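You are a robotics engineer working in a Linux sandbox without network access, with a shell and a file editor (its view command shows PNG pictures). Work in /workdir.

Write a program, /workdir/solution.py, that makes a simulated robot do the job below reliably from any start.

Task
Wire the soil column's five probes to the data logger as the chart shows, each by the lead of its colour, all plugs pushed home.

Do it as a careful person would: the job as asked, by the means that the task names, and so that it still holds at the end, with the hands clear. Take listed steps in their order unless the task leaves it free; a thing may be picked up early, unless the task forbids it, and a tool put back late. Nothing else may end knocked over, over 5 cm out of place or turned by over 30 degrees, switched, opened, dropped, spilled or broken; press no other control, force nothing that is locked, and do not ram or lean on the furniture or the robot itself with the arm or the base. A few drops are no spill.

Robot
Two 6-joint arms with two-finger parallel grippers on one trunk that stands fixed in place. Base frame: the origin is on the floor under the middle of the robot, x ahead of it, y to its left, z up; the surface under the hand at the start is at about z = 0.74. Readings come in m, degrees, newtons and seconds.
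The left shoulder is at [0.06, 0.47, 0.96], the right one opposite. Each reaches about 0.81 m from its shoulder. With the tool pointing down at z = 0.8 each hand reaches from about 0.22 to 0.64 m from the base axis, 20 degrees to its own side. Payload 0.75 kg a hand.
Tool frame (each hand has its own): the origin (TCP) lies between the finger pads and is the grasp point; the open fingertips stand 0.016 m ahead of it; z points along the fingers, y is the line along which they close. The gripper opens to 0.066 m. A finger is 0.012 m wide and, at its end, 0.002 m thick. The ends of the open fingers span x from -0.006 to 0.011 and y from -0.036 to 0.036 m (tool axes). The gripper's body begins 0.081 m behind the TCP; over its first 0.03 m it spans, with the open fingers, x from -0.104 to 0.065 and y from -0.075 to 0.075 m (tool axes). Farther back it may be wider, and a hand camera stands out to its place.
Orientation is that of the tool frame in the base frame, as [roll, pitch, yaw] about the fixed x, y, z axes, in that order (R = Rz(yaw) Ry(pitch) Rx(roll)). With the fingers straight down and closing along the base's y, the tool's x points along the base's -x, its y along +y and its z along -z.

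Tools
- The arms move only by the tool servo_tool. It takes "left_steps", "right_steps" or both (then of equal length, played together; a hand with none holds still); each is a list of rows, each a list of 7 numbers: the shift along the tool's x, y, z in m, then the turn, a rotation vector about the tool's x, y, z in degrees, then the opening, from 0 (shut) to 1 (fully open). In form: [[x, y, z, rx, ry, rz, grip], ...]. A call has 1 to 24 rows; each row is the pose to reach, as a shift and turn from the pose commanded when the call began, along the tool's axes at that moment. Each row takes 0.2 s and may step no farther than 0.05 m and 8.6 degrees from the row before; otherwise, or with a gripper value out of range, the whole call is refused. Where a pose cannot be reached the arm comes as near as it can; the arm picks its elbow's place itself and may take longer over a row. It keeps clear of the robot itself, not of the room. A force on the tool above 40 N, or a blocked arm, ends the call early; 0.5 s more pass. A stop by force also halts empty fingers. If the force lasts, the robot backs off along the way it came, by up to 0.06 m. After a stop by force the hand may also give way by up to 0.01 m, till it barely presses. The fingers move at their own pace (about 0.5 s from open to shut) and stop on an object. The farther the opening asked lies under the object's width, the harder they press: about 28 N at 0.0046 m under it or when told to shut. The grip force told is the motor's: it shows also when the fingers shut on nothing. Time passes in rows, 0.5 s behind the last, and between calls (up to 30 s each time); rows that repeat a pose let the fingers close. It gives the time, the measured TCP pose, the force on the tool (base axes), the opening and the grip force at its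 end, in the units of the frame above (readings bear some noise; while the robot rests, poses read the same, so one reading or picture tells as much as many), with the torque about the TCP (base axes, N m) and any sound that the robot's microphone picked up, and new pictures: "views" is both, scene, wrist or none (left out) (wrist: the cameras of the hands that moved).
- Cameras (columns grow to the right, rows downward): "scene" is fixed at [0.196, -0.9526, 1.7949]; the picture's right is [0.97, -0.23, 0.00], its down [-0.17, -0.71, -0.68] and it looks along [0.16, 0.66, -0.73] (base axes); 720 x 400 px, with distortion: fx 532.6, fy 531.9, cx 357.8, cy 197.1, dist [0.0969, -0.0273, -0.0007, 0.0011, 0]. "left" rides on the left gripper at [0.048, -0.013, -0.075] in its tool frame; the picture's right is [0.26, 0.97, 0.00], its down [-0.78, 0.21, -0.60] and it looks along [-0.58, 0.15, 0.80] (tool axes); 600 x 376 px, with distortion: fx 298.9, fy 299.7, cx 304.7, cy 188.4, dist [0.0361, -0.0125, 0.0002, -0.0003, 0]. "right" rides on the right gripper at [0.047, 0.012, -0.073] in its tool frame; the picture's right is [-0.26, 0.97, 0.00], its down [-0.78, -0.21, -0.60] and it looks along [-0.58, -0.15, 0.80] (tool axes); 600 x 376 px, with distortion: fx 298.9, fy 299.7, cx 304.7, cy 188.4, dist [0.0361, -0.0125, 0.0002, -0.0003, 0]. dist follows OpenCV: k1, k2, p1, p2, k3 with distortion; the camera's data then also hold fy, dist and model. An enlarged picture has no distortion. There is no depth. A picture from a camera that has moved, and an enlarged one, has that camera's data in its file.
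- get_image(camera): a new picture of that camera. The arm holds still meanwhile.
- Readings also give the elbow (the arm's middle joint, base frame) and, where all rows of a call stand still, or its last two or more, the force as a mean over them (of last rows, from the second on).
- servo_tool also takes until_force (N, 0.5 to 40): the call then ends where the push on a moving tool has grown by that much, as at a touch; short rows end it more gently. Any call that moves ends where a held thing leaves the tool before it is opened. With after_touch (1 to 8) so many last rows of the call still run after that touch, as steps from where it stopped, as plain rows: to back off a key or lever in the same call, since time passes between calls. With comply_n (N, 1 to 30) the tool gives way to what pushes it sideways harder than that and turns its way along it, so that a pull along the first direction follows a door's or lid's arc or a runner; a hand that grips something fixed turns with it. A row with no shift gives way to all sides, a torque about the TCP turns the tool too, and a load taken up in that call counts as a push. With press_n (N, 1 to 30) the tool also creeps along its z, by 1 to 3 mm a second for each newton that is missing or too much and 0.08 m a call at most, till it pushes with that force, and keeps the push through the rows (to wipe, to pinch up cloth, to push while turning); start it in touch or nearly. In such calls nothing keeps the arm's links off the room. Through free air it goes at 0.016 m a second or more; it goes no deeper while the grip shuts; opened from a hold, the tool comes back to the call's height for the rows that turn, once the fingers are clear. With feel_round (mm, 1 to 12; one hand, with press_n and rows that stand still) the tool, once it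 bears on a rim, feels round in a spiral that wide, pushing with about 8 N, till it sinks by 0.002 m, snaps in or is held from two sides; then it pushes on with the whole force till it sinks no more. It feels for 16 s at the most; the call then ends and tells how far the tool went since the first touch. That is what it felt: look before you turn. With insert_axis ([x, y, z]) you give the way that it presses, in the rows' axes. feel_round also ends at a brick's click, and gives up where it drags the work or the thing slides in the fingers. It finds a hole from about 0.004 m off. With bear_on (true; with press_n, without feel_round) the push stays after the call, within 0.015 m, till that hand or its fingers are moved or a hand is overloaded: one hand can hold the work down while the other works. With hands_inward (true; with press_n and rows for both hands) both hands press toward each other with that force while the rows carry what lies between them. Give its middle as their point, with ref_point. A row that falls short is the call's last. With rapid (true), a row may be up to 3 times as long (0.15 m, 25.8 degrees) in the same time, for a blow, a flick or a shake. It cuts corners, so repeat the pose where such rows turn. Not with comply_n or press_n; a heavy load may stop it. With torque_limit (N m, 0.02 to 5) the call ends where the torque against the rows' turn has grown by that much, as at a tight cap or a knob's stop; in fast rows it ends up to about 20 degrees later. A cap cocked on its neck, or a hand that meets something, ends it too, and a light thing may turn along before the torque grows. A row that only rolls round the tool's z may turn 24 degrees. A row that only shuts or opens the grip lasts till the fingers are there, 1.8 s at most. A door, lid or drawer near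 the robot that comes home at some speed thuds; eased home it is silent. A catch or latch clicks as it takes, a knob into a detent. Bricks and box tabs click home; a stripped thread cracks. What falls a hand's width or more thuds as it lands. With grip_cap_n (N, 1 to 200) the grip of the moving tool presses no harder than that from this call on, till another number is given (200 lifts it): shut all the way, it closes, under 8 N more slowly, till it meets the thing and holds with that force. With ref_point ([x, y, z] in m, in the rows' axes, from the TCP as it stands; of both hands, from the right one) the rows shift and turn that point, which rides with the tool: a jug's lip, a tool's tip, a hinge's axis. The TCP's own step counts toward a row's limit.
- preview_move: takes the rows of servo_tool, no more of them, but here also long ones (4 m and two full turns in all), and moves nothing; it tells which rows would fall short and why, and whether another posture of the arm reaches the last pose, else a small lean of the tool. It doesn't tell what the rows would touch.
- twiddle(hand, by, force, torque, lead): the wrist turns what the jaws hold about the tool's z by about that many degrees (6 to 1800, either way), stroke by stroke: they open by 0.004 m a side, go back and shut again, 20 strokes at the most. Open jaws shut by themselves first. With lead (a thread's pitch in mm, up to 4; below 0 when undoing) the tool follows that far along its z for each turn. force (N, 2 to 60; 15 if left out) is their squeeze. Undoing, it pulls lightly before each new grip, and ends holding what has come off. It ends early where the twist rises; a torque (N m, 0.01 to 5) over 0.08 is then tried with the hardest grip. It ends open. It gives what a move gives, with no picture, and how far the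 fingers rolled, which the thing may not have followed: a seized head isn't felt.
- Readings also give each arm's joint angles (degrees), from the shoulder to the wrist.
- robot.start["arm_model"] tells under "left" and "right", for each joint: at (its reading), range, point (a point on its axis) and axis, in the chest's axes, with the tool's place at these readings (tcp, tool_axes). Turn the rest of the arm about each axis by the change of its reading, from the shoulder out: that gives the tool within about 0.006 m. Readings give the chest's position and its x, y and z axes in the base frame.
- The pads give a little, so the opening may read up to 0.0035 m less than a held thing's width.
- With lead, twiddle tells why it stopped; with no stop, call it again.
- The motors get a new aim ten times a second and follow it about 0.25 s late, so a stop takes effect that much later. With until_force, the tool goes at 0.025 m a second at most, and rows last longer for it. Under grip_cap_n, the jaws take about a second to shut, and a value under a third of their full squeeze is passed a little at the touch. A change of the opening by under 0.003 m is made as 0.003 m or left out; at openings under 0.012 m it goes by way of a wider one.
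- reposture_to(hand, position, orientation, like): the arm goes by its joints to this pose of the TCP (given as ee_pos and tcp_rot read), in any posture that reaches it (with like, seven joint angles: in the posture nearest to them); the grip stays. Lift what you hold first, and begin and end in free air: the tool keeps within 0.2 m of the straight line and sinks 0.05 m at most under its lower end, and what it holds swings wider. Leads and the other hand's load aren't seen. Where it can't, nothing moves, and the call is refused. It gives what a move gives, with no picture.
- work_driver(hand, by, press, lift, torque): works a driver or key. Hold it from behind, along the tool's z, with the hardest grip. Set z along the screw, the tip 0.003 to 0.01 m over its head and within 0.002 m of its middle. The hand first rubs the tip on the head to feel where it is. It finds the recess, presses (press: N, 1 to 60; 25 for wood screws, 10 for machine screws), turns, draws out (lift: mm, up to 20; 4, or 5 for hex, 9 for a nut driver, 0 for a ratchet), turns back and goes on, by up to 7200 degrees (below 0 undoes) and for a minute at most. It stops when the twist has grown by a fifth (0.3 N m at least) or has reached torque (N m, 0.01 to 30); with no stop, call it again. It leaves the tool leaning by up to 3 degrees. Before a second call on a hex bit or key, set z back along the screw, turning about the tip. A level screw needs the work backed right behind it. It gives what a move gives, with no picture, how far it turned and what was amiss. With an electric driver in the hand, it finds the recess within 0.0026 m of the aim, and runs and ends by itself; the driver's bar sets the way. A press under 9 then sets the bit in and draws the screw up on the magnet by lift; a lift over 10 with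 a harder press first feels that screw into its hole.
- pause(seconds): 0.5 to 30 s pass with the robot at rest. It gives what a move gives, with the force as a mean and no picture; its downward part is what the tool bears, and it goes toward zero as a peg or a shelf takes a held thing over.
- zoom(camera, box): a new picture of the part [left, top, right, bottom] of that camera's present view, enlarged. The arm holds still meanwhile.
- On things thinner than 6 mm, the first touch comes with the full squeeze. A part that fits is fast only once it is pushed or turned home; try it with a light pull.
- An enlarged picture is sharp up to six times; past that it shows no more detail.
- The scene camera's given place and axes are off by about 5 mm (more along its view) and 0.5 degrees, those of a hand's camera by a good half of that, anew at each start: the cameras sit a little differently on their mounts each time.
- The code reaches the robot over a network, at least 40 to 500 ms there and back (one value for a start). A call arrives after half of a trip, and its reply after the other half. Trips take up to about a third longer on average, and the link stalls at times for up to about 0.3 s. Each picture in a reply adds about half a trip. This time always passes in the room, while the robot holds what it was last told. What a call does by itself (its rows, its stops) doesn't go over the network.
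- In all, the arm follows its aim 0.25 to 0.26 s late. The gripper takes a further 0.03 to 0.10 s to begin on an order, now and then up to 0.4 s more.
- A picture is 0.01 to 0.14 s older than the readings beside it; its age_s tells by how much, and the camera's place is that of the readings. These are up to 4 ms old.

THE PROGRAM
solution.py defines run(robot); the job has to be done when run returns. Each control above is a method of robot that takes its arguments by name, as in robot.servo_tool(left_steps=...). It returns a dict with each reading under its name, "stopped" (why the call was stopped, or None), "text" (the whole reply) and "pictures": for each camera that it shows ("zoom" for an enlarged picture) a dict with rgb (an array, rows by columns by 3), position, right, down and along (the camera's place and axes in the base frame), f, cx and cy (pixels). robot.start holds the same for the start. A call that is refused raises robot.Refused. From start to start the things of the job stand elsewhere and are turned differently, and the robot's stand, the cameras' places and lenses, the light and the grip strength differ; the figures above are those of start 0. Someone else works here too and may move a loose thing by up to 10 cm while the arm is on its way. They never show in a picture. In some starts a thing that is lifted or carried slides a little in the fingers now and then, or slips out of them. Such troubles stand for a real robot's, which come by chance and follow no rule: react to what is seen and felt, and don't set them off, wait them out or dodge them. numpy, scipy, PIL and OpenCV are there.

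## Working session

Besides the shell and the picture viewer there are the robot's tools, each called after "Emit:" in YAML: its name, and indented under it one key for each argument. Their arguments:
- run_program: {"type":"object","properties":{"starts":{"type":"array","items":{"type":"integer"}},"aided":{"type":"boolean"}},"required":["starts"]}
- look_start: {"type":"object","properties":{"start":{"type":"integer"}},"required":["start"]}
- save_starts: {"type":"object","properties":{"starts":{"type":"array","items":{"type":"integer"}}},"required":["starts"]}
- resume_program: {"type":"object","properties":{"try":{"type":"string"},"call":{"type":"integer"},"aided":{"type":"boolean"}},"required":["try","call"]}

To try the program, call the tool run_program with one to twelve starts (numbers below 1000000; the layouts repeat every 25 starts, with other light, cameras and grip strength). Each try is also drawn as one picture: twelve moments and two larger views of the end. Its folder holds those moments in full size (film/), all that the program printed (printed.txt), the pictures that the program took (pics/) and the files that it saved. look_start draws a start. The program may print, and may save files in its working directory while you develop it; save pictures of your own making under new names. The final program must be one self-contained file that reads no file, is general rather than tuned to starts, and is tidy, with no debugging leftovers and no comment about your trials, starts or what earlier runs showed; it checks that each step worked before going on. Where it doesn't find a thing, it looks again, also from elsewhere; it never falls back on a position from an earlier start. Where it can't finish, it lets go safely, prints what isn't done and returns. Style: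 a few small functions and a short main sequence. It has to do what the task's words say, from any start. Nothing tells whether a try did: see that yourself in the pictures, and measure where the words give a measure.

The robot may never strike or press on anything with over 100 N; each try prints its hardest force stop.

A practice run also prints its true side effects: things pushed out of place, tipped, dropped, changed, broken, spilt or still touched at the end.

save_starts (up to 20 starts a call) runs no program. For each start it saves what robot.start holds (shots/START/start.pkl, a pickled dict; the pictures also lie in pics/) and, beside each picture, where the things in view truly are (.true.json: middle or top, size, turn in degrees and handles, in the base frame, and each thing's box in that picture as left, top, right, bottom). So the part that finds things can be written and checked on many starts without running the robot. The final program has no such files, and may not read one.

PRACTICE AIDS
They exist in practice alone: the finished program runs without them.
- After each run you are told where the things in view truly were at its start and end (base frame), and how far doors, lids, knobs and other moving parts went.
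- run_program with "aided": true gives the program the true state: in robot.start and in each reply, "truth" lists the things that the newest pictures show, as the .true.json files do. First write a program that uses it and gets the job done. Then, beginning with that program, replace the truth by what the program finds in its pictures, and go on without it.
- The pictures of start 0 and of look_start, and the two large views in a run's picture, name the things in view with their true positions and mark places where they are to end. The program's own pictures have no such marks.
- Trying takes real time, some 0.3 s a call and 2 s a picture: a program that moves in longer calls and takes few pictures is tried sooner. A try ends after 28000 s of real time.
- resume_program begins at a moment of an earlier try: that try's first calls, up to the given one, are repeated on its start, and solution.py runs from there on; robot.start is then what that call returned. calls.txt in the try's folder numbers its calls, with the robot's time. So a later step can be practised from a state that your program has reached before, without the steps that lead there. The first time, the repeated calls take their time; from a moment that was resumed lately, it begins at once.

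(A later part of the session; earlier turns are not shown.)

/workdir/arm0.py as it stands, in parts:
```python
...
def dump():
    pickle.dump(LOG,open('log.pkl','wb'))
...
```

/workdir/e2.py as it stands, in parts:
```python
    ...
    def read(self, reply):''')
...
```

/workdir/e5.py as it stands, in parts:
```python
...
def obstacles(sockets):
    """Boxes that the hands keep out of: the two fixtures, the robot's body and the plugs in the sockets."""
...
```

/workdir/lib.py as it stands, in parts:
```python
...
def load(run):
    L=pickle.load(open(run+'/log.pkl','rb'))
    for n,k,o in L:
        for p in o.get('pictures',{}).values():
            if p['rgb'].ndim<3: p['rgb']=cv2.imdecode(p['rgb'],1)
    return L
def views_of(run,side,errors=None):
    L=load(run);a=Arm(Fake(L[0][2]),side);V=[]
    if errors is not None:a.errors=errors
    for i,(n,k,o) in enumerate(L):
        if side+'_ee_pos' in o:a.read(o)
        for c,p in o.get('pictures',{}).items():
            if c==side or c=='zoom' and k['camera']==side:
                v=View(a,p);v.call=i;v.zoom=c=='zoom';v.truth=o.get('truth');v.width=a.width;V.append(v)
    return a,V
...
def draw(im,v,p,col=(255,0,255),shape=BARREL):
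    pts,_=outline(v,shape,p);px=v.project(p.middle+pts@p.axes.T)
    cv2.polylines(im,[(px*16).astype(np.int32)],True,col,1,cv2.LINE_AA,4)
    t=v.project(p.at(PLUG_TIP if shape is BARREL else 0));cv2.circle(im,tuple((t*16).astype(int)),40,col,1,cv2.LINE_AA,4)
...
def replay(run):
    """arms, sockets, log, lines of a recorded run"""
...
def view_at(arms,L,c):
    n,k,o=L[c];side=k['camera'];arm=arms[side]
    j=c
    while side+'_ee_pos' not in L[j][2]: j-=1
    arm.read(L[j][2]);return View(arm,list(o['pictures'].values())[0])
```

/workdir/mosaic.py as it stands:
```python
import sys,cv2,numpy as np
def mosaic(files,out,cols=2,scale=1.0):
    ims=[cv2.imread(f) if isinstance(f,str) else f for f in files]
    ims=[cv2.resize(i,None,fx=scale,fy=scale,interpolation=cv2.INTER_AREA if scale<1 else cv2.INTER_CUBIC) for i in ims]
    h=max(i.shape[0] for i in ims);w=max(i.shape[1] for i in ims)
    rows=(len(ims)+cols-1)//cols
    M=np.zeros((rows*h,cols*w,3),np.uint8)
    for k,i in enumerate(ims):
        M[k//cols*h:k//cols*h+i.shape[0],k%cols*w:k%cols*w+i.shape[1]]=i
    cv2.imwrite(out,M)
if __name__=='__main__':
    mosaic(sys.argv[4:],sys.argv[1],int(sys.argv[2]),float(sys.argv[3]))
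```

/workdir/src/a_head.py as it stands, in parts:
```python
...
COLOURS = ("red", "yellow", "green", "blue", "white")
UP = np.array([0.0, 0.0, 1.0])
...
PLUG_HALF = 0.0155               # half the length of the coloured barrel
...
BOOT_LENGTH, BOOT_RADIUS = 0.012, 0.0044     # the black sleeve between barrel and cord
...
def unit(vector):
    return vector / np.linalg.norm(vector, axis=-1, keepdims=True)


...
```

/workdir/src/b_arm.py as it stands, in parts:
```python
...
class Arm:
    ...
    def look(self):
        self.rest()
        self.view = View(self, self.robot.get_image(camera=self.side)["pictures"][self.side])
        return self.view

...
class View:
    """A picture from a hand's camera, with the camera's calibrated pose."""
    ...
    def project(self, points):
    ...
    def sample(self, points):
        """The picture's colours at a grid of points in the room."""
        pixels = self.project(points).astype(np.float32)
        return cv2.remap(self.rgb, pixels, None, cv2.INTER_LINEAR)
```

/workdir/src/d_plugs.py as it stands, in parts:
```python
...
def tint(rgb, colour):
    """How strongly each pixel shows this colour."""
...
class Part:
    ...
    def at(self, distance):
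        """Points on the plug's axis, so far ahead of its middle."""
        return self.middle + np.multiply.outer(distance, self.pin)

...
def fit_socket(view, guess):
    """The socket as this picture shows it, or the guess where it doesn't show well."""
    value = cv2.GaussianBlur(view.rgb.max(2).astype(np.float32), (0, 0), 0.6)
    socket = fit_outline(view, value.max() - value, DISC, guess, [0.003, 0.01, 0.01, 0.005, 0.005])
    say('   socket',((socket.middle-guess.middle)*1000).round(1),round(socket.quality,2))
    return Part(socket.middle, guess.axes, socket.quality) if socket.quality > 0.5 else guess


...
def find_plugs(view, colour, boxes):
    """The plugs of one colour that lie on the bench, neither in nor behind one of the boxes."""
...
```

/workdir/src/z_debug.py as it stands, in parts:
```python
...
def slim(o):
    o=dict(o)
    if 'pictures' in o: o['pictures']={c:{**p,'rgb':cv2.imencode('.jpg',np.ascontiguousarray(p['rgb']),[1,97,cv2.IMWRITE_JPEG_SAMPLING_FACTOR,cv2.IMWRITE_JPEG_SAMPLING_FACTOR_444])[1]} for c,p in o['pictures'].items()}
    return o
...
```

Emit:
run_program:
  starts: [14,16,17,18,22,23]
  aided: true

```text
start 14: the program ran to its end; ended at 15172 s after 11613 calls; force stops 14, the hardest at 50 N; side effects: none; picture: runs/024_start14/film.png
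truly, at the start (base frame, m): red lead middle [0.346, -0.043, 0.743]; red plug middle [0.385, 0.32, 0.747], turned 1.0 degrees; red plug middle [0.308, -0.406, 0.747], turned -5.0 degrees; yellow lead middle [0.494, -0.04, 0.743]; yellow plug middle [0.506, 0.325, 0.747], turned 0.0 degrees; yellow plug middle [0.482, -0.405, 0.747], turned 154.0 degrees; green lead middle [0.342, 0.146, 0.743]; green plug middle [0.392, 0.506, 0.747], turned 170.0 degrees; green plug middle [0.287, -0.214, 0.747], turned 179.0 degrees; blue lead middle [0.436, 0.031, 0.743]; blue plug middle [0.407, 0.395, 0.747], turned 130.0 degrees; blue plug middle [0.464, -0.333, 0.747], turned -176.0 degrees; white lead middle [0.321, 0.075, 0.744]; white plug middle [0.329, 0.436, 0.747], turned -3.0 degrees; white plug middle [0.299, -0.282, 0.747], turned 164.0 degrees
truly, at the end (base frame, m): red lead middle [0.421, 0.065, 0.763]; red plug middle [0.521, 0.37, 0.794], turned -83.0 degrees; red plug middle [0.521, -0.146, 0.795], turned 96.0 degrees; yellow lead middle [0.4, 0.066, 0.753]; yellow plug middle [0.521, 0.3, 0.794], turned 76.0 degrees; yellow plug middle [0.509, -0.097, 0.751], turned -37.0 degrees; green lead middle [0.397, -0.033, 0.761]; green plug middle [0.522, 0.23, 0.795], turned -85.0 degrees; green plug middle [0.526, -0.235, 0.795], turned -96.0 degrees; blue lead middle [0.459, -0.1, 0.749]; blue plug middle [0.503, 0.164, 0.747], turned -59.0 degrees; blue plug middle [0.524, -0.28, 0.795], turned 91.0 degrees; white lead middle [0.348, -0.025, 0.757]; white plug middle [0.518, 0.091, 0.794], turned -93.0 degrees; white plug middle [0.522, -0.19, 0.794], turned -89.0 degrees
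truly, parts that move: lab door lever turns from 0 (shut) to 40 (open) degrees: -0 at the start, -0 to -0 on the way, -0 at the end
 found
the white plug was not found
the red plug was not found
the red plug has moved
the red plug was not found
the white plug was not found
the yellow plug has moved
the hand cannot get at the white plug
the yellow plug has moved
the red plug was not found
the white plug was not found
the white plug was not found
the blue plug has to be gripped the other way round
the right arm was stopped
the white plug was not found
the right arm was stopped
the white plug was not found
the red plug was not found
the white plug was not found
the hand cannot get at the white plug
the blue plug was not found
the red plug was not found
the blue plug was not found
the white plug was not found
the left arm was stopped
the left arm was stopped
the white plug was not found
the red plug was not found
the yellow plug was not found
the blue plug was not found
the blue plug was not found
the white plug was not found
the yellow plug has moved
the green plug was not found
the green plug was not found
the hand cannot get at the red plug
the green plug was not found
the white plug was not found
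the right arm was stopped
the white plug was not found
the right arm was stopped
the right arm was stopped
the right arm was stopped
the white plug sits badly in the fingers
the red plug was not found
the green plug was not found
the blue plug was not found
the green plug was not found
the white plug was not found
the blue plug was not found
the red plug was not found
the white plug was not found
the yellow plug was not found
the red plug was not found
the blue plug was not found
the green plug was not found
the white plug was not found
the yellow plug was not found
the red plug was not found
the yellow plug was not found
the blue plug was not found
the hand cannot get at the green plug
the left arm was stopped
the yellow plug was not found
the hand cannot get at the red plug
the red plug was not found
the hand cannot get at the yellow plug
the left arm was stopped
the left arm was stopped
the hand cannot get at the yellow plug
the white plug was not found
the white plug was not found
the white plug was not found
the white plug was not found
the fingers did not close on the red plug alone
the hand cannot get at the yellow plug
the right arm was stopped
the white plug was not found
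the hand cannot get at the red plug
Not plugged in: red at the probes, yellow at the probes, green at the probes, blue at the probes, white at the probes, red at the logger, yellow at the logger, white at the logger

start 16: the program ran to its end; ended at 13562 s after 8049 calls; force stops 6, the hardest at 44 N; side effects: none; picture: runs/024_start16/film.png
truly, at the start (base frame, m): red lead middle [0.482, -0.112, 0.743]; red plug middle [0.494, 0.253, 0.747], turned 30.0 degrees; red plug middle [0.47, -0.477, 0.747], turned 0.0 degrees; yellow lead middle [0.518, 0.046, 0.743]; yellow plug middle [0.528, 0.411, 0.747], turned 1.0 degrees; yellow plug middle [0.509, -0.319, 0.747], turned 21.0 degrees; green lead middle [0.31, 0.029, 0.743]; green plug middle [0.331, 0.393, 0.747], turned 177.0 degrees; green plug middle [0.291, -0.335, 0.747], turned 171.0 degrees; blue lead middle [0.452, 0.049, 0.744]; blue plug middle [0.415, 0.41, 0.747], turned 9.0 degrees; blue plug middle [0.56, -0.288, 0.747], turned -139.0 degrees; white lead middle [0.381, -0.056, 0.743]; white plug middle [0.389, 0.309, 0.747], turned 4.0 degrees; white plug middle [0.372, -0.421, 0.747], turned 178.0 degrees
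truly, at the end (base frame, m): red lead middle [0.452, 0.051, 0.757]; red plug middle [0.57, 0.322, 0.794], turned -86.0 degrees; red plug middle [0.57, -0.194, 0.794], turned -95.0 degrees; yellow lead middle [0.518, 0.058, 0.756]; yellow plug middle [0.576, 0.25, 0.795], turned -88.0 degrees; yellow plug middle [0.575, -0.15, 0.795], turned -90.0 degrees; green lead middle [0.424, -0.054, 0.757]; green plug middle [0.57, 0.18, 0.793], turned -76.0 degrees; green plug middle [0.576, -0.285, 0.795], turned -92.0 degrees; blue lead middle [0.465, -0.022, 0.754]; blue plug middle [0.575, 0.11, 0.795], turned -90.0 degrees; blue plug middle [0.58, -0.289, 0.747], turned -168.0 degrees; white lead middle [0.451, -0.088, 0.764]; white plug middle [0.571, 0.041, 0.795], turned -91.0 degrees; white plug middle [0.577, -0.239, 0.795], turned -91.0 degrees
truly, parts that move: lab door lever turns from 0 (shut) to 40 (open) degrees: -0 at the start, -0 to -0 on the way, -0 at the end; lab door turns from 0 (shut) to 100 (open) degrees: 0 at the start, 0 to 0 on the way, 0 at the end
the red plug was not found
the white plug was not found
the red plug was not found
the green plug was not found
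the white plug was not found
the left arm was stopped
the red plug has moved
the white plug was not found
the red plug has moved
the green plug was not found
the white plug was not found
the red plug has moved
the white plug was not found
the hand cannot get at the blue plug
the hand cannot get at the blue plug
the hand cannot get at the blue plug
the hand cannot get at the blue plug
the white plug was not found
the right arm was stopped
the white plug was not found
the white plug was not found
the hand cannot get at the blue plug
the hand cannot get at the blue plug
the hand cannot get at the white plug
the white plug has moved
the red plug was not found
the white plug was not found
the red plug has moved
the white plug was not found
the hand cannot get at the green plug
the red plug was not found
the white plug was not found
the green plug was not found
the red plug has moved
the green plug was not found
the white plug was not found
the green plug has moved
the red plug has moved
the white plug was not found
the white plug was not found
the red plug was not found
the green plug has moved
the blue plug was not found
the blue plug was not found
the red plug was not found
the hand cannot get at the blue plug
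the white plug was not found
the hand cannot get at the blue plug
the red plug was not found
the white plug was not found
the red plug was not found
the hand cannot get at the blue plug
the white plug was not found
the blue plug was not found
the white plug was not found
the red plug has moved
the white plug has moved
the right arm was stopped
the green plug was not found
the left arm was stopped
the white plug was not found
the green plug was not found
the red plug was not found
the white plug was not found
the red plug has moved
the green plug was not found
the white plug was not found
the red plug was not found
the white plug was not found
the white plug was not found
the red plug has moved
the hand cannot get at the green plug
the green plug has moved
the white plug was not found
the red plug was not found
the hand cannot get at the green plug
the hand cannot get at the blue plug
the hand cannot get at the red plug
the hand cannot get at the blue plug
the right arm was stopped
Not plugged in: red at the probes, green at the probes, white at the probes, red at the logger, blue at the logger

start 17: the program ran to its end; ended at 13767 s after 8130 calls; force stops 10, the hardest at 60 N; side effects: none; picture: runs/024_start17/film.png
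truly, at the start (base frame, m): red lead middle [0.479, -0.035, 0.743]; red plug middle [0.407, 0.319, 0.747], turned 19.0 degrees; red plug middle [0.54, -0.394, 0.747], turned 13.0 degrees; yellow lead middle [0.538, -0.056, 0.743]; yellow plug middle [0.48, 0.304, 0.747], turned 11.0 degrees; yellow plug middle [0.596, -0.416, 0.747], turned 102.0 degrees; green lead middle [0.355, 0.09, 0.744]; green plug middle [0.418, 0.448, 0.747], turned -10.0 degrees; green plug middle [0.3, -0.269, 0.747], turned 174.0 degrees; blue lead middle [0.351, -0.053, 0.743]; blue plug middle [0.345, 0.308, 0.747], turned 0.0 degrees; blue plug middle [0.349, -0.416, 0.747], turned 180.0 degrees; white lead middle [0.407, 0.13, 0.743]; white plug middle [0.471, 0.487, 0.747], turned -5.0 degrees; white plug middle [0.288, -0.207, 0.747], turned 145.0 degrees
truly, at the end (base frame, m): red lead middle [0.451, 0.123, 0.756]; red plug middle [0.57, 0.37, 0.794], turned 11.0 degrees; red plug middle [0.576, -0.145, 0.795], turned -91.0 degrees; yellow lead middle [0.441, 0.065, 0.754]; yellow plug middle [0.572, 0.3, 0.795], turned 90.0 degrees; yellow plug middle [0.57, -0.101, 0.795], turned -88.0 degrees; green lead middle [0.43, 0.024, 0.753]; green plug middle [0.565, 0.234, 0.749], turned 138.0 degrees; green plug middle [0.577, -0.235, 0.795], turned -91.0 degrees; blue lead middle [0.483, -0.08, 0.758]; blue plug middle [0.575, 0.16, 0.795], turned -89.0 degrees; blue plug middle [0.574, -0.28, 0.795], turned 90.0 degrees; white lead middle [0.493, 0.008, 0.76]; white plug middle [0.572, 0.09, 0.795], turned 91.0 degrees; white plug middle [0.577, -0.19, 0.795], turned 91.0 degrees
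truly, parts that move: lab door lever turns from 0 (shut) to 40 (open) degrees: -0 at the start, -0 to -0 on the way, -0 at the end; lab door turns from 0 (shut) to 100 (open) degrees: 0 at the start, 0 to 0 on the way, 0 at the end
the white plug sits badly in the fingers
the yellow plug was not found
the left arm was stopped
the red plug was not found
the green plug was not found
the white plug was not found
the yellow plug was not found
the yellow plug has moved
the white plug was not found
the hand cannot get at the green plug
the yellow plug has moved
the yellow plug has moved
the red plug was not found
the white plug was not found
the white plug was not found
the left arm was stopped
the yellow plug sits badly in the fingers
the right arm was stopped
the right arm was stopped
the red plug was not found
the right arm was stopped
the white plug sits badly in the fingers
the yellow plug has moved
the red plug has moved
the white plug was not found
the yellow plug was not found
the green plug was not found
the yellow plug has moved
the white plug was not found
the yellow plug has moved
the white plug was not found
the green plug was not found
the red plug has moved
the red plug has moved
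the green plug was not found
the white plug was not found
the yellow plug has moved
the left arm was stopped
the white plug was not found
the red plug has moved
the green plug has moved
the yellow plug has moved
the red plug was not found
the white plug was not found
the right arm was stopped
the right arm was stopped
the hand cannot get at the yellow plug
the hand cannot get at the green plug
the green plug was not found
the yellow plug has moved
the left arm was stopped
the white plug was not found
the green plug was not found
the yellow plug has moved
the white plug was not found
the white plug was not found
the red plug was not found
the white plug was not found
the red plug has moved
the hand cannot get at the green plug
the white plug was not found
the yellow plug has moved
the left arm was stopped
the white plug has moved
the yellow plug has moved
the yellow plug has moved
the yellow plug has moved
Not plugged in: red at the probes, yellow at the probes, green at the probes, white at the probes, yellow at the logger

start 18: the program ran to its end; ended at 14383 s after 10441 calls; force stops 13, the hardest at 57 N; side effects: none; picture: runs/024_start18/film.png
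truly, at the start (base frame, m): red lead middle [0.517, -0.066, 0.743]; red plug middle [0.485, 0.298, 0.747], turned 14.0 degrees; red plug middle [0.55, -0.429, 0.747], turned 6.0 degrees; yellow lead middle [0.553, 0.077, 0.743]; yellow plug middle [0.54, 0.442, 0.747], turned 4.0 degrees; yellow plug middle [0.565, -0.288, 0.747], turned 164.0 degrees; green lead middle [0.384, -0.005, 0.744]; green plug middle [0.325, 0.345, 0.747], turned 180.0 degrees; green plug middle [0.415, -0.361, 0.747], turned 2.0 degrees; blue lead middle [0.434, 0.064, 0.743]; blue plug middle [0.413, 0.428, 0.747], turned 23.0 degrees; blue plug middle [0.455, -0.3, 0.747], turned -177.0 degrees; white lead middle [0.356, 0.086, 0.743]; white plug middle [0.368, 0.439, 0.747], turned 1.0 degrees; white plug middle [0.368, -0.26, 0.747], turned -152.0 degrees
truly, at the end (base frame, m): red lead middle [0.456, 0.078, 0.758]; red plug middle [0.57, 0.369, 0.793], turned -30.0 degrees; red plug middle [0.569, -0.144, 0.794], turned -94.0 degrees; yellow lead middle [0.46, 0.077, 0.757]; yellow plug middle [0.572, 0.301, 0.795], turned -90.0 degrees; yellow plug middle [0.576, -0.1, 0.795], turned -90.0 degrees; green lead middle [0.438, 0.015, 0.759]; green plug middle [0.576, 0.23, 0.795], turned 87.0 degrees; green plug middle [0.571, -0.234, 0.795], turned 91.0 degrees; blue lead middle [0.437, -0.045, 0.753]; blue plug middle [0.571, 0.16, 0.794], turned -90.0 degrees; blue plug middle [0.566, -0.292, 0.747], turned 64.0 degrees; white lead middle [0.403, -0.048, 0.759]; white plug middle [0.574, 0.09, 0.795], turned -90.0 degrees; white plug middle [0.575, -0.19, 0.795], turned -90.0 degrees
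the yellow plug has moved
the blue plug was not found
the red plug has moved
the blue plug has moved
the yellow plug has moved
the red plug was not found
the yellow plug was not found
the yellow plug was not found
the red plug was not found
the yellow plug was not found
the blue plug was not found
the hand cannot get at the red plug
the red plug has moved
the white plug was not found
the yellow plug has moved
the white plug was not found
the yellow plug has moved
the white plug was not found
the right arm was stopped
the yellow plug has moved
the right arm was stopped
the right arm was stopped
the right arm was stopped
the right arm was stopped
the green plug has moved
the yellow plug has moved
the right arm was stopped
the green plug was not found
the red plug sits badly in the fingers
the red plug slipped from the fingers
the blue plug was not found
the yellow plug has moved
the blue plug was not found
the blue plug was not found
the yellow plug has moved
the red plug was not found
the yellow plug was not found
the yellow plug has moved
the blue plug was not found
the yellow plug has moved
the red plug was not found
the hand cannot get at the red plug
the red plug was not found
the yellow plug was not found
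the blue plug was not found
the hand cannot get at the red plug
the yellow plug was not found
the yellow plug has moved
the white plug was not found
the blue plug sits badly in the fingers
the right arm was stopped
the white plug was not found
the red plug was not found
the right arm was stopped
the hand cannot get at the red plug
the blue plug was not found
the blue plug was not found
the blue plug was not found
the yellow plug has moved
the yellow plug would not go in
the red plug has moved
the blue plug was not found
the blue plug was not found
the yellow plug was not found
the left arm was stopped
the blue plug was not found
the yellow plug has moved
the hand cannot get at the yellow plug
the hand cannot get at the red plug
the hand cannot get at the red plug
the green plug was not found
the red plug was not found
the right arm was stopped
the hand cannot get at the red plug
the right arm was stopped
the right arm was stopped
the right arm was stopped
Not plugged in: red at the probes, yellow at the probes, blue at the probes, red at the logger, green at the logger, blue at the logger

start 22: the program ran to its end; ended at 20450 s after 11604 calls; force stops 9, the hardest at 81 N; side effects: none; picture: runs/024_start22/film.png
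truly, at the start (base frame, m): red lead middle [0.521, -0.016, 0.743]; red plug middle [0.543, 0.348, 0.747], turned 6.0 degrees; red plug middle [0.5, -0.381, 0.747], turned -2.0 degrees; yellow lead middle [0.45, 0.021, 0.743]; yellow plug middle [0.489, 0.384, 0.747], turned -2.0 degrees; yellow plug middle [0.416, -0.342, 0.747], turned 160.0 degrees; green lead middle [0.324, 0.155, 0.743]; green plug middle [0.366, 0.518, 0.747], turned 173.0 degrees; green plug middle [0.284, -0.207, 0.747], turned 166.0 degrees; blue lead middle [0.485, 0.138, 0.743]; blue plug middle [0.519, 0.502, 0.747], turned 23.0 degrees; blue plug middle [0.447, -0.225, 0.747], turned 174.0 degrees; white lead middle [0.346, 0.012, 0.743]; white plug middle [0.368, 0.376, 0.747], turned 1.0 degrees; white plug middle [0.321, -0.353, 0.747], turned 175.0 degrees
truly, at the end (base frame, m): red lead middle [0.423, 0.173, 0.749]; red plug middle [0.461, 0.426, 0.747], turned 72.0 degrees; red plug middle [0.57, -0.094, 0.794], turned -94.0 degrees; yellow lead middle [0.454, 0.184, 0.757]; yellow plug middle [0.572, 0.349, 0.794], turned 93.0 degrees; yellow plug middle [0.579, -0.004, 0.749], turned 104.0 degrees; green lead middle [0.49, 0.115, 0.77]; green plug middle [0.569, 0.281, 0.794], turned -89.0 degrees; green plug middle [0.576, -0.185, 0.794], turned -92.0 degrees; blue lead middle [0.519, 0.022, 0.764]; blue plug middle [0.576, 0.21, 0.795], turned -90.0 degrees; blue plug middle [0.576, -0.23, 0.795], turned 90.0 degrees; white lead middle [0.397, -0.001, 0.756]; white plug middle [0.576, 0.14, 0.795], turned -89.0 degrees; white plug middle [0.565, -0.156, 0.756], turned 16.0 degrees
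as moved
the white plug was not found
the hand cannot get at the yellow plug
the hand cannot get at the red plug
the green plug has moved
the red plug has moved
the white plug was not found
the hand cannot get at the red plug
the green plug has moved
the red plug was not found
the red plug was not found
the green plug was not found
the red plug has moved
the green plug was not found
the green plug was not found
the red plug has moved
the yellow plug sits badly in the fingers
the green plug was not found
the red plug was not found
the green plug was not found
the yellow plug has moved
the red plug was not found
the red plug was not found
the hand cannot get at the yellow plug
the hand cannot get at the red plug
the green plug was not found
the hand cannot get at the yellow plug
the red plug was not found
the green plug was not found
the white plug was not found
the hand cannot get at the yellow plug
the hand cannot get at the red plug
the green plug was not found
the white plug was not found
the hand cannot get at the yellow plug
the white plug was not found
the hand cannot get at the yellow plug
the green plug was not found
the red plug was not found
the hand cannot get at the red plug
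the right arm was stopped
the hand cannot get at the yellow plug
the right arm was stopped
the right arm was stopped
the green plug has moved
the left arm was stopped
the green plug was not found
the green plug was not found
the green plug was not found
the yellow plug was not found
the red plug was not found
the red plug was not found
the yellow plug was not found
the hand cannot get at the green plug
the yellow plug was not found
the left arm was stopped
the hand cannot get at the red plug
the green plug was not found
the hand cannot get at the yellow plug
the hand cannot get at the red plug
the green plug was not found
the hand cannot get at the yellow plug
the red plug was not found
the green plug was not found
the white plug has moved
the red plug was not found
the hand cannot get at the red plug
the hand cannot get at the yellow plug
the hand cannot get at the red plug
the hand cannot get at the yellow plug
the hand cannot get at the yellow plug
the white plug was not found
the white plug was not found
the hand cannot get at the green plug
the hand cannot get at the yellow plug
the right arm was stopped
the green plug was not found
Not plugged in: red at the probes, yellow at the probes, green at the probes, red at the logger, yellow at the logger, white at the logger

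start 23: the program ran to its end; ended at 17530 s after 13265 calls; force stops 8, the hardest at 59 N; side effects: none; picture: runs/024_start23/film.png
truly, at the start (base frame, m): red lead middle [0.325, -0.054, 0.743]; red plug middle [0.334, 0.312, 0.747], turned 172.0 degrees; red plug middle [0.315, -0.42, 0.747], turned -3.0 degrees; yellow lead middle [0.496, -0.005, 0.743]; yellow plug middle [0.485, 0.36, 0.747], turned 3.0 degrees; yellow plug middle [0.506, -0.369, 0.747], turned 169.0 degrees; green lead middle [0.38, -0.028, 0.743]; green plug middle [0.436, 0.316, 0.747], turned -33.0 degrees; green plug middle [0.369, -0.391, 0.747], turned 170.0 degrees; blue lead middle [0.392, 0.124, 0.744]; blue plug middle [0.422, 0.474, 0.747], turned 156.0 degrees; blue plug middle [0.42, -0.225, 0.747], turned -14.0 degrees; white lead middle [0.301, 0.037, 0.743]; white plug middle [0.304, 0.401, 0.747], turned 4.0 degrees; white plug middle [0.252, -0.32, 0.747], turned 159.0 degrees
truly, at the end (base frame, m): red lead middle [0.393, 0.101, 0.756]; red plug middle [0.52, 0.37, 0.794], turned -69.0 degrees; red plug middle [0.52, -0.171, 0.754], turned -7.0 degrees; yellow lead middle [0.383, 0.061, 0.764]; yellow plug middle [0.519, 0.299, 0.794], turned -70.0 degrees; yellow plug middle [0.39, -0.051, 0.751], turned -44.0 degrees; green lead middle [0.409, -0.012, 0.76]; green plug middle [0.519, 0.229, 0.794], turned -89.0 degrees; green plug middle [0.521, -0.235, 0.794], turned -87.0 degrees; blue lead middle [0.432, -0.054, 0.749]; blue plug middle [0.389, 0.205, 0.749], turned 125.0 degrees; blue plug middle [0.524, -0.28, 0.795], turned 91.0 degrees; white lead middle [0.431, -0.029, 0.765]; white plug middle [0.519, 0.091, 0.794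], turned 87.0 degrees; white plug middle [0.521, -0.19, 0.794], turned -83.0 degrees
truly, parts that move: lab door turns from 0 (shut) to 100 (open) degrees: 0 at the start, 0 to 0 on the way, 0 at the end
the yellow plug has moved
the white plug was not found
the red plug has moved
the left arm was stopped
the green plug was not found
the white plug was not found
the blue plug was not found
the green plug was not found
the blue plug was not found
the white plug was not found
the hand cannot get at the green plug
the hand cannot get at the white plug
the red plug has moved
the blue plug was not found
the yellow plug was not found
the red plug has moved
the blue plug was not found
the red plug has moved
the yellow plug has moved
the yellow plug was not found
the green plug was not found
the hand cannot get at the green plug
the green plug was not found
the white plug was not found
the white plug was not found
the yellow plug would not go in
the white plug was not found
the hand cannot get at the green plug
the red plug was not found
the hand cannot get at the red plug
the green plug was not found
the hand cannot get at the red plug
the white plug was not found
the hand cannot get at the white plug
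the hand cannot get at the green plug
the blue plug was not found
the white plug was not found
the red plug has moved
the blue plug was not found
the red plug has moved
the white plug has moved
the green plug was not found
the yellow plug has moved
the red plug was not found
the left arm was stopped
the yellow plug has moved
the green plug was not found
the green plug was not found
the blue plug has moved
the yellow plug has moved
the red plug has moved
the blue plug was not found
the blue plug was not found
the red plug has moved
the yellow plug has moved
the yellow plug was not found
the green plug was not found
the hand cannot get at the red plug
the right arm was stopped
the hand cannot get at the green plug
the yellow plug was not found
the hand cannot get at the red plug
the white plug was not found
the green plug was not found
the yellow plug was not found
the hand cannot get at the red plug
the hand cannot get at the white plug
the yellow plug would not go in
the hand cannot get at the green plug
the hand cannot get at the green plug
the white plug was not found
the hand cannot get at the red plug
the hand cannot get at the green plug
the hand cannot get at the white plug
the hand cannot get at the red plug
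the white plug was not found
the white plug has moved
Not plugged in: red at the probes, yellow at the probes, green at the probes, blue at the probes, white at the probes, red at the logger, yellow at the logger, green at the logger, white at the logger
```

```bash
cd /workdir; grep -vE " to \[|   first|   push|socket|hover|   held|  roll|  close|   tip" runs/024_start16/out.txt | cut -c1-170 | sed -n 4,75p
```

```text
{'red': np.int64(2), 'yellow': np.int64(1), 'green': np.int64(4), 'blue': np.int64(5), 'white': np.int64(3)}
right cal [-0.01 -0.02  0.29  1.83 -1.18 -3.64] [ 1.3  1.  -1.3] [0.1  0.04 0.65] [ 0.5899 -0.2329  0.7937  0.702 ] 38 [0.11 0.25] [5, 4, 4, 4, 3, 3, 3, 4, 4, 4]
== left red 149 [0.4944 0.2493 0.7462] 88 1.0 {'red': 0.0, 'yellow': 0.0, 'green': 0.0, 'blue': 0.0, 'white': 0.0}
  plan (0, 15, 0, 0.028) 0.0
  grip 0.0126 [-0.002   0.0006  0.0119] [-7.   4.6  6.3]
  entered 10.9 [-0.   1.5]
   seat 214 [3.8 3.8 3.8 3.8 4.3] 1.0
== left green 232 [0.3314 0.3911 0.7453] 88 0.92 {'red': 0.0, 'yellow': 0.0, 'green': 0.0, 'blue': 0.0, 'white': 0.0}
  plan (0, 15, 0, 0.028) 0.0
  grip 0.0126 [-0.0016 -0.002   0.0124] [-1.9 -4.5 16.2]
  entered 10.9 [0.  0.9]
   seat 292 [7.  6.3 6.  5.8 6. ] 0.99
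== left blue 338 [0.4168 0.407  0.7454] 95 0.89 {'red': 0.0, 'yellow': 0.0, 'green': 0.0, 'blue': 0.0, 'white': 0.0}
  drag (0, 10, 0, 0.021) plug [0.4176 0.4062 0.7447] cord [0.4177 0.3692 0.7451] spot [0.4241 0.3365 0.7447] 0.0
  cordgrip 0.0024 [-0.8  0.9  0.8]
== left white 399 [0.3903 0.3056 0.7457] 89 1.0 {'red': 0.0, 'yellow': 0.0, 'green': 0.0, 'blue': 0.0, 'white': 0.0}
  plan (0, 15, 0, 0.028) 0.0
  grip 0.0126 [-0.0019 -0.0005  0.0117] [ 1.   0.  -0.6]
  entered 10.3 [0.5 1.1]
   seat 457 [9.  9.5 6.5 6.3 6. ] 1.0
== left yellow 514 [0.5289 0.4076 0.7452] 88 0.94 {'red': 0.0, 'yellow': 0.0, 'blue': 0.0, 'green': 0.0, 'white': 0.0}
  plan (0, 10, -10, 0.028) 0.0
  grip 0.0127 [-0.0021  0.001   0.012 ] [-8.3  1.1  5.3]
  entered 11.9 [-0.   1.7]
   seat 578 [3.5 3.  2.8 2.8 2.8] 1.0
  regrip 0.0127 2.8
   seat 593 [0.8 0.5 0.5 0.5 0.8] 1.0
== left red 655 [0.5694 0.3248 0.746 ] -165 0.98 {'red': 0.0, 'green': 0.0, 'blue': 0.0, 'white': 0.0}
TROUBLE 669 the red plug was not found
== left green 735 [0.5361 0.1848 0.7462] 17 0.71 {'red': 0.0, 'green': 0.0, 'blue': 0.0, 'white': 0.0}
  drag (0, 10, 0, 0.021) plug [0.5957 0.2109 0.7496] cord [0.53   0.2101 0.7497] spot [0.4815 0.1605 0.7496] 0.04
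  cordgrip 0.0 [-3.   1.6  2.8]
== left white 814 [0.4641 0.5972 0.7483] -164 0.54 {'red': 0.0, 'blue': 0.0, 'white': 0.0, 'green': 0.14}
TROUBLE 828 the white plug was not found
== left blue 892 [0.4284 0.3431 0.7452] 93 1.0 {'red': 0.0, 'green': 0.0, 'blue': 0.0, 'white': 0.0}
  plan (0, 15, 0, 0.024) 0.0
  grip 0.0125 [-0.002  -0.0013  0.0119] [ 2.3 -1.5  8.9]
  entered 14.4 [-0.3 -0.8]
   seat 958 [3.8 1.  0.5 0.3 0.5] 0.99
== left red 1022 [0.569  0.3252 0.746 ] -166 0.92 {'red': 0.0, 'green': 0.09, 'white': 0.0}
TROUBLE 1035 the red plug was not found
== left green 1095 [0.5588 0.1973 0.7462] -164 0.85 {'green': 0.0, 'red': 0.0, 'white': 0.0}
TROUBLE 1108 the green plug was not found
== left white 1171 [0.4675 0.596  0.7483] -164 0.55 {'red': 0.0, 'green': 0.0, 'white': 0.0}
TROUBLE 1186 the white plug was not found
== left green 1255 [0.5571 0.198  0.7461] -165 0.91 {'red': 0.0, 'green': 0.0, 'white': 0.0}
  drag (0, 10, 0, 0.021) plug [0.5499 0.1359 0.7498] cord [0.5132 0.131  0.7498] spot [0.4815 0.2059 0.7498] 0.0
  cordgrip 0.0029 [-2.   1.   3.3]
TROUBLE 1276 the left arm was stopped
== left red 1333 [0.5694 0.3493 0.7462] -163 0.89 {'red': 0.0, 'green': 0.0, 'white': 0.0}
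  plan (0, 0, 0, 0.028) 0.0
TROUBLE 1351 the red plug has moved
== left white 1421 [0.459  0.8793 0.7471] 67 0.54 {'red': 0.0, 'green': 0.09, 'white': 0.0}
TROUBLE 1431 the white plug was not found
== left red 1487 [0.5708 0.3258 0.7461] -166 0.86 {'red': 0.0, 'green': 0.06, 'white': 0.0}
  plan (0, 15, 0, 0.024) 0.0
TROUBLE 1502 the red plug has moved
== left green 1565 [0.552  0.1887 0.7462] 12 0.85 {'red': 0.0, 'green': 0.0, 'white': 0.0}
TROUBLE 1574 the green plug was not found
== left white 1633 [0.4526 0.8661 0.7474] -116 0.58 {'red': 0.0, 'green': 0.1, 'white': 0.0}
TROUBLE 1650 the white plug was not found
== left red 1716 [0.569  0.3257 0.7459] -167 0.97 {'red': 0.0, 'green': 0.0, 'white': 0.0}
  plan (180, 15, -15, 0.021) 0.0
TROUBLE 1735 the red plug has moved
== left white 1799 [0.4646 0.5981 0.7483] -164 0.57 {'green': 0.1, 'white': 0.0}
TROUBLE 1814 the white plug was not found
== left green 1876 [0.5598 0.204  0.746 ] -170 0.85 {'green': 0.0}
  drag (0, 10, 0, 0.021) plug [0.555  0.1262 0.7493] cord [0.5086 0.1236 0.7492] spot [0.4815 0.1792 0.7493] 0.0
  cordgrip 0.0 [ 1.1 -0.8  8.6]
== right yellow 1911 [ 0.5073 -0.3129  0.7456] -89 1.0 {'red': 0.0, 'yellow': 0.0, 'green': 0.0, 'blue': 0.0, 'white': 0.0}
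  plan (0, 15, 0, 0.028) 0.0
  grip 0.0126 [-0.0011 -0.0002  0.0121] [-7.3 -4.3  4.2]
```

```bash
cd /workdir && cat > t41.py <<'E'
from lib import *
import sys
t=time.time()
for run in sys.argv[1:]:
    arms,socks,L,lines=replay(run)
    # keep only the early part, for later use
    pickle.dump([(n,k,slim(o)) for n,k,o in L[:2600]],open(run+'/log_short.pkl','wb'))
    print(run,len(L),time.time()-t)
E
ls -la runs/024_start16 | head -20; du -sh runs; df -h /workdir | tail -1; free -g | head -2; nproc
cat > t42.py <<'E'
from lib import *
import lib
arms,socks,L,lines=replay('runs/024_start16')
ims=[]
cs=[i for i in range(596,670) if L[i][0]=='get_image']
for c in cs:
    v=view_at(arms,L,c);P=find_plugs(v,'red',obstacles({arms[s]:socks[s] for s in arms}))
    print(c,v.place.round(2),[(p.middle.round(3),round(p.quality,2)) for p in P])
    if P:
        im=v.rgb.copy()
        for p in P:draw(im,v,p,(0,255,255))
        ims.append(im)
cv2.imwrite('v/a.png',np.hstack(ims[:2])[...,::-1])
E
python t42.py
```

```text
total 142836
drwxr-xr-x  4 agent agent      4096 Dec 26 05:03 .
drwxr-xr-x 68 agent agent      4096 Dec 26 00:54 ..
-rw-r--r--  1 agent agent    176611 Jan  1  1970 calls.txt
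drwxr-xr-x  2 agent agent      4096 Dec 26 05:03 film
-rw-r--r--  1 agent agent   1264879 Jan  1  1970 film.png
-rw-r--r--  1 agent agent 144399858 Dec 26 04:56 log.pkl
-rw-r--r--  1 agent agent    236465 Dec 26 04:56 out.txt
drwxr-xr-x  2 agent agent     90112 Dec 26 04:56 pics
-rw-r--r--  1 agent agent      2450 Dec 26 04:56 printed.txt
-rw-r--r--  1 agent agent     64906 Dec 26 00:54 solution.py
6.3G	runs
/dev/vda        252G  7.8G   74G  10% /
               total        used        free      shared  buff/cache   available
Mem:               3           0           3           0           0           3
2
598 [0.31 0.26 1.07] [(array([0.601, 0.327, 0.747]), np.float64(0.53)), (array([0.569, 0.325, 0.746]), np.float64(0.95)), (array([0.514, 0.277, 0.746]), np.float64(0.59)), (array([0.548, 0.315, 0.746]), np.float64(0.49))]
602 [0.31 0.41 1.07] []
607 [0.31 0.11 1.07] [(array([0.571, 0.351, 0.746]), np.float64(0.84)), (array([0.52 , 0.303, 0.746]), np.float64(0.66)), (array([0.552, 0.34 , 0.746]), np.float64(0.67)), (array([0.534, 0.322, 0.746]), np.float64(0.67))]
611 [0.31 0.55 1.06] []
619 [0.4  0.49 1.06] []
625 [0.41 0.34 1.06] [(array([0.593, 0.315, 0.748]), np.float64(0.44))]
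633 [0.4  0.18 1.06] [(array([0.594, 0.34 , 0.748]), np.float64(0.42)), (array([0.556, 0.337, 0.746]), np.float64(0.84)), (array([0.507, 0.288, 0.746]), np.float64(0.36))]
641 [0.37 0.03 1.05] []
645 [0.25 0.18 1.06] []
649 [0.24 0.34 1.07] []
654 [0.25 0.49 1.07] []
663 [0.64 0.43 0.93] [(array([0.55 , 0.283, 0.75 ]), np.float64(0.59)), (array([0.5  , 0.275, 0.745]), np.float64(0.53))]
669 [0.63 0.37 0.95] [(array([0.556, 0.303, 0.75 ]), np.float64(0.5))]
```

View /workdir/v/a.png

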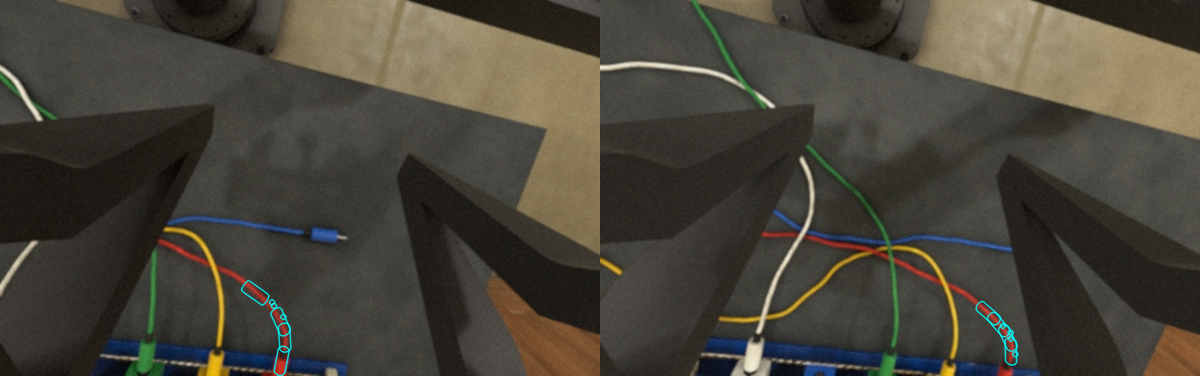

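```bash
cd /workdir && python - <<'E'
s=open('lib.py').read()
s=s.replace('''    for n,k,o in L:
        for p in o.get('pictures',{}).values():
            if p['rgb'].ndim<3: p['rgb']=cv2.imdecode(p['rgb'],1)
    return L''','''    return L
def dec(p):
    return p if p['rgb'].ndim==3 else {**p,'rgb':cv2.imdecode(p['rgb'],1)}''')
s=s.replace("v=View(a,p);","v=View(a,dec(p));").replace("list(o['pictures'].values())[0])","dec(list(o['pictures'].values())[0]))")
open('lib.py','w').write(s)
E
cat > t43.py <<'E'
from lib import *
import sys,lib
lib.say=lambda *a:None
rows=[]
for run in sorted(sum([glob.glob(a) for a in sys.argv[1:]],[])):
    arms,socks,L,lines=replay(run)
    cs=[int(l.split()[1]) for l in lines if l.startswith('   seat')]
    if '023' in run or '020' in run: cs=[int(l.split()[1]) for l in lines if l.startswith('   seat') and float(l.split()[-1])<0.97]+cs[::5]
    for c in cs:
        v=view_at(arms,L,c);side=L[c][1]['camera']
        col=min(COLOURS,key=lambda k:np.linalg.norm(v.project(socks[side][k].at(-0.025))-np.array(v.rgb.shape[1::-1])/2))
        socket=socks[side][col]
        T=[t for t in L[c][2].get('truth',[]) if t.get('name','').startswith(col+' plug')]
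        if c==cs[0] and run.endswith('14'): print(L[c][2].get('truth',[])[:1])
        true=None
        for t in T:
            m=np.array(t['middle'])
            if abs(m[1]-socket.middle[1])<0.012 and m[2]>0.785: true=((0.5265 if m[0]<0.54 else 0.5765)-m[0])*1000
        behind = np.r_[np.arange(-0.01, BOOT_LENGTH - 0.0025, 0.0005), BOOT_LENGTH + np.arange(0.002, 0.0055, 0.0005)]
        barrel, cord = behind < 0, behind > BOOT_LENGTH
        gaps = np.arange(-0.003, 0.013, 0.00025)
        line = socket.at(-2 * PLUG_HALF - behind - gaps[:, None]) + BOOT_RADIUS * UP
        rgb = np.array([v.sample(line + s * socket.axes[:, 1]) for s in np.linspace(-0.004, 0.004, 9)])
        value=rgb.max(3);value[..., cord] = value[..., cord].max(0)
        value, bright = value[2:-2], barrel | cord
        likeness = unit(value - value.mean(2, keepdims=True) + 1e-6) @ unit(bright - bright.mean())
        seen = gaps[likeness.argmax(1)][likeness.max(1) > 0.83]
        grid=socket.at(np.linspace(-0.029,-0.012,8))[:,None]+np.outer(np.linspace(-.003,.003,5),socket.axes[:,1])+0.005*UP
        px=v.sample(grid);tn=np.percentile(tint(px,col),25)
        rows.append((run[5:],c,col,true,likeness.max(),seen.min()*1000 if len(seen) else np.nan,np.median(seen)*1000 if len(seen) else np.nan,fit_socket(v,socket).quality,tn))
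pickle.dump(rows,open('seat_rows.pkl','wb'))
A=[r for r in rows if r[3] is not None];B=[r for r in rows if r[3] is None]
print(len(A),len(B))
print('in: likeness',np.percentile([r[4] for r in A],[0,1,5,20,50]).round(2),'tint',np.percentile([r[8] for r in A],[0,1,5,20,50]).round())
print('empty: likeness',np.percentile([r[4] for r in B],[50,80,95,100]).round(2),'tint',np.percentile([r[8] for r in B],[50,80,95,100]).round())
for r in sorted(A,key=lambda r:r[4])[:10]:print('in ',r[:3],np.round(r[3:],2))
for r in sorted(B,key=lambda r:-r[4])[:12]:print('out',r[:3],np.round(r[4:],2))
for lo,hi in ((-2,1),(1,2),(2,3),(3,4),(4,5.5),(5.5,7),(7,12)):
    S=[r for r in A if lo<=r[3]<hi]
    if S:print(lo,hi,len(S),'min',np.nanpercentile([r[5] for r in S],[0,10,50,90,100]).round(1),'med',np.nanpercentile([r[6] for r in S],[0,10,50,90,100]).round(1),'disc',np.mean([r[7]>0 for r in S]).round(2))
E
time python t43.py 'runs/024_*' 'runs/023_*' 'runs/020_*' 2>&1 | cut -c1-260
```

```text
Traceback (most recent call last):
  File "/workdir/t43.py", line 17, in <module>
    m=np.array(t['middle'])
               ~^^^^^^^^^^
KeyError: 'middle'
real	0m1.150s
user	0m1.182s
sys	0m0.055s
```

```bash
cd /workdir && python - <<'E'
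from lib import *
L=load('runs/023_start6')
for n,k,o in L[190:260]:
    T=[t for t in o.get('truth',[]) if 'plug' in t.get('name','')]
    if T: print(str(T[0])[:400]);break
E
```

```text
{'name': 'red plug', 'centre': [0.502, 0.316, 0.747], 'size': [0.014, 0.014, 0.054], 'yaw': -18.0, 'tilt': 90, 'foot_top_z': [0.739, 0.755]}
```

```bash
cd /workdir && sed -i "s/t\['middle'\]/t['centre']/; /if c==cs\[0\] and/d" t43.py && time python t43.py 'runs/024_*' 'runs/023_*' 'runs/020_*' 2>&1 | cut -c1-200
```

```text
291 108
in: likeness [0.75 0.98 0.99 0.99 1.  ] tint [  0.   0.   4.  87. 121.]
empty: likeness [0.98 1.   1.   1.  ] tint [ 48. 129. 252. 255.]
in  ('024_start17', 3769, 'green') [  8.5    0.75    nan    nan   0.97 148.5 ]
in  ('024_start17', 5852, 'yellow') [ 6.5   0.97  7.5   7.75  0.62 99.5 ]
in  ('024_start17', 2831, 'green') [ -0.5    0.98  -0.5   -0.25   0.   109.5 ]
in  ('023_start6', 909, 'green') [  5.5    0.98   4.25   4.25   0.   126.  ]
in  ('024_start22', 8521, 'green') [  6.5    0.98   8.     8.25   0.73 145.5 ]
in  ('024_start17', 2815, 'green') [  5.5    0.99   4.25   4.5    0.   112.5 ]
in  ('023_start13', 1167, 'blue') [ -0.5    0.99  -0.25  -0.25   0.   103.68]
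in  ('024_start17', 3640, 'blue') [ 2.5   0.99  2.    2.25  0.   89.05]
in  ('024_start17', 8104, 'blue') [ 2.5   0.99  2.5   2.5   0.   90.68]
in  ('024_start17', 5832, 'green') [ -0.5    0.99   0.25   0.25   0.   118.12]
out ('024_start14', 2609, 'white') [  1.     4.5    4.5    0.56 254.  ]
out ('023_start4', 811, 'white') [  1.  -1.  -1.   0. 248.]
out ('024_start14', 4446, 'blue') [ 1.    2.    2.25  0.   48.1 ]
out ('024_start14', 11587, 'blue') [ 1.    2.25  2.25  0.   71.5 ]
out ('024_start14', 11599, 'white') [  1.     5.25   5.5    0.61 254.  ]
out ('024_start14', 4460, 'white') [  1.     5.75   5.75   0.64 254.  ]
out ('024_start14', 8096, 'white') [  1.     4.     4.25   0.56 254.  ]
out ('024_start14', 8051, 'white') [  1.     4.25   4.5    0.56 254.  ]
out ('024_start14', 7457, 'yellow') [ 1.    4.25  4.5   0.56 82.5 ]
out ('024_start14', 4468, 'yellow') [ 1.    5.    5.    0.58 32.5 ]
out ('024_start14', 2834, 'yellow') [ 1.    4.    4.25  0.56 76.2 ]
out ('024_start14', 8104, 'yellow') [ 1.    7.75  8.    0.72 32.45]
-2 1 103 min [-1.  -0.7 -0.2  0.8  1.3] med [-0.7 -0.5  0.   1.   1.8] disc 0.0
1 2 14 min [0.8 1.  1.4 1.9 2. ] med [1.  1.3 1.6 2.  2.3] disc 0.0
2 3 13 min [1.5 2.  2.3 2.3 2.5] med [1.8 2.1 2.3 2.5 7.5] disc 0.0
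3 4 17 min [2.8 3.3 3.5 4.1 4.3] med [2.8 3.5 3.8 4.3 4.3] disc 0.94
4 5.5 71 min [3.5 4.  5.  5.8 6.5] med [3.8 4.3 5.3 5.8 6.8] disc 1.0
5.5 7 55 min [4.3 5.3 6.5 8.  8.5] med [4.3 5.5 6.8 8.3 8.8] disc 0.96
7 12 18 min [7.3 7.7 8.5 9.3 9.5] med [ 7.8  8.3  8.8  9.6 10.3] disc 1.0
real	0m37.401s
user	0m32.635s
sys	0m1.469s
```

```bash
cd /workdir && python - <<'E'
import pickle,collections
R=pickle.load(open('seat_rows.pkl','rb'))
print(collections.Counter((r[0][:3],round(r[3],1)) for r in R if r[3] is not None and r[3]<3.6))
print([ (r[0],r[1],round(r[4],2),r[7]) for r in R if 0.8<r[4]<0.97])
E
for s in 14 16 17 18 22 23; do echo start$s; awk '/regrip/{r=$0; on=1; last=""} on&&/   push/{last=$0} on&&/   seat/{print r, "|", last, "|", $0; on=0}' runs/024_start$s/out.txt | sed -E 's/  +/ /g' | cut -c1-170; done
```

```text
Counter({('020', np.float64(-0.5)): 28, ('024', np.float64(0.5)): 27, ('023', np.float64(-0.5)): 23, ('024', np.float64(3.5)): 17, ('024', np.float64(1.5)): 14, ('024', np.float64(2.5)): 13, ('024', np.float64(-0.5)): 10, ('023', np.float64(0.5)): 8, ('020', np.float64(0.5)): 7})
[('023_start6', 978, np.float64(0.82), np.float64(1.0)), ('023_start6', 1121, np.float64(0.83), np.float64(1.0)), ('023_start6', 1337, np.float64(0.82), np.float64(1.0)), ('024_start18', 10410, np.float64(0.97), np.float64(1.0)), ('024_start22', 1075, np.float64(0.8), np.float64(1.0)), ('024_start22', 4951, np.float64(0.82), np.float64(1.0)), ('024_start22', 4995, np.float64(0.84), np.float64(1.0)), ('024_start22', 11568, np.float64(0.85), np.float64(1.0)), ('024_start23', 4685, np.float64(0.82), np.float64(1.0)), ('024_start23', 13263, np.float64(0.83), np.float64(1.0))]
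start14
start16
 regrip 0.0127 2.8 | push 586 9.0 [14.5 0.3 -0.2] [-18.3 4.6 0.3] None SNAP | seat 593 [0.8 0.5 0.5 0.5 0.8] 1.0
start17
 regrip 0.0126 4.3 | push 2824 15.0 [15.7 -0.6 -1.5] [-20.2 -3.5 0.5] None SNAP | seat 2831 [-0.2 -0.5 -0.5 -0.5 0. ] 0.98
start18
start22
 regrip 0.0125 8.5 | push 4893 30.0 [11. -0.8 -0.4] [-30.9 1.3 1.8] None | seat 4902 [4.5 4. 3.5 3.3 3.3] 1.0
 regrip 0.0125 3.3 | push 4916 30.0 [13.4 0.1 -0.7] [-2.8 -0.2 3.4] stopped in row 1 (left hand): the force on the tool passed its limit at 40 N (the readings are from af
 regrip 0.0125 3.0 | push 4936 24.0 [15.4 -0.5 -0.1] [-29.1 3.8 0.2] None SNAP | seat 4944 [1.5 0.8 0.5 0.3 0.3] 1.0
start23
```

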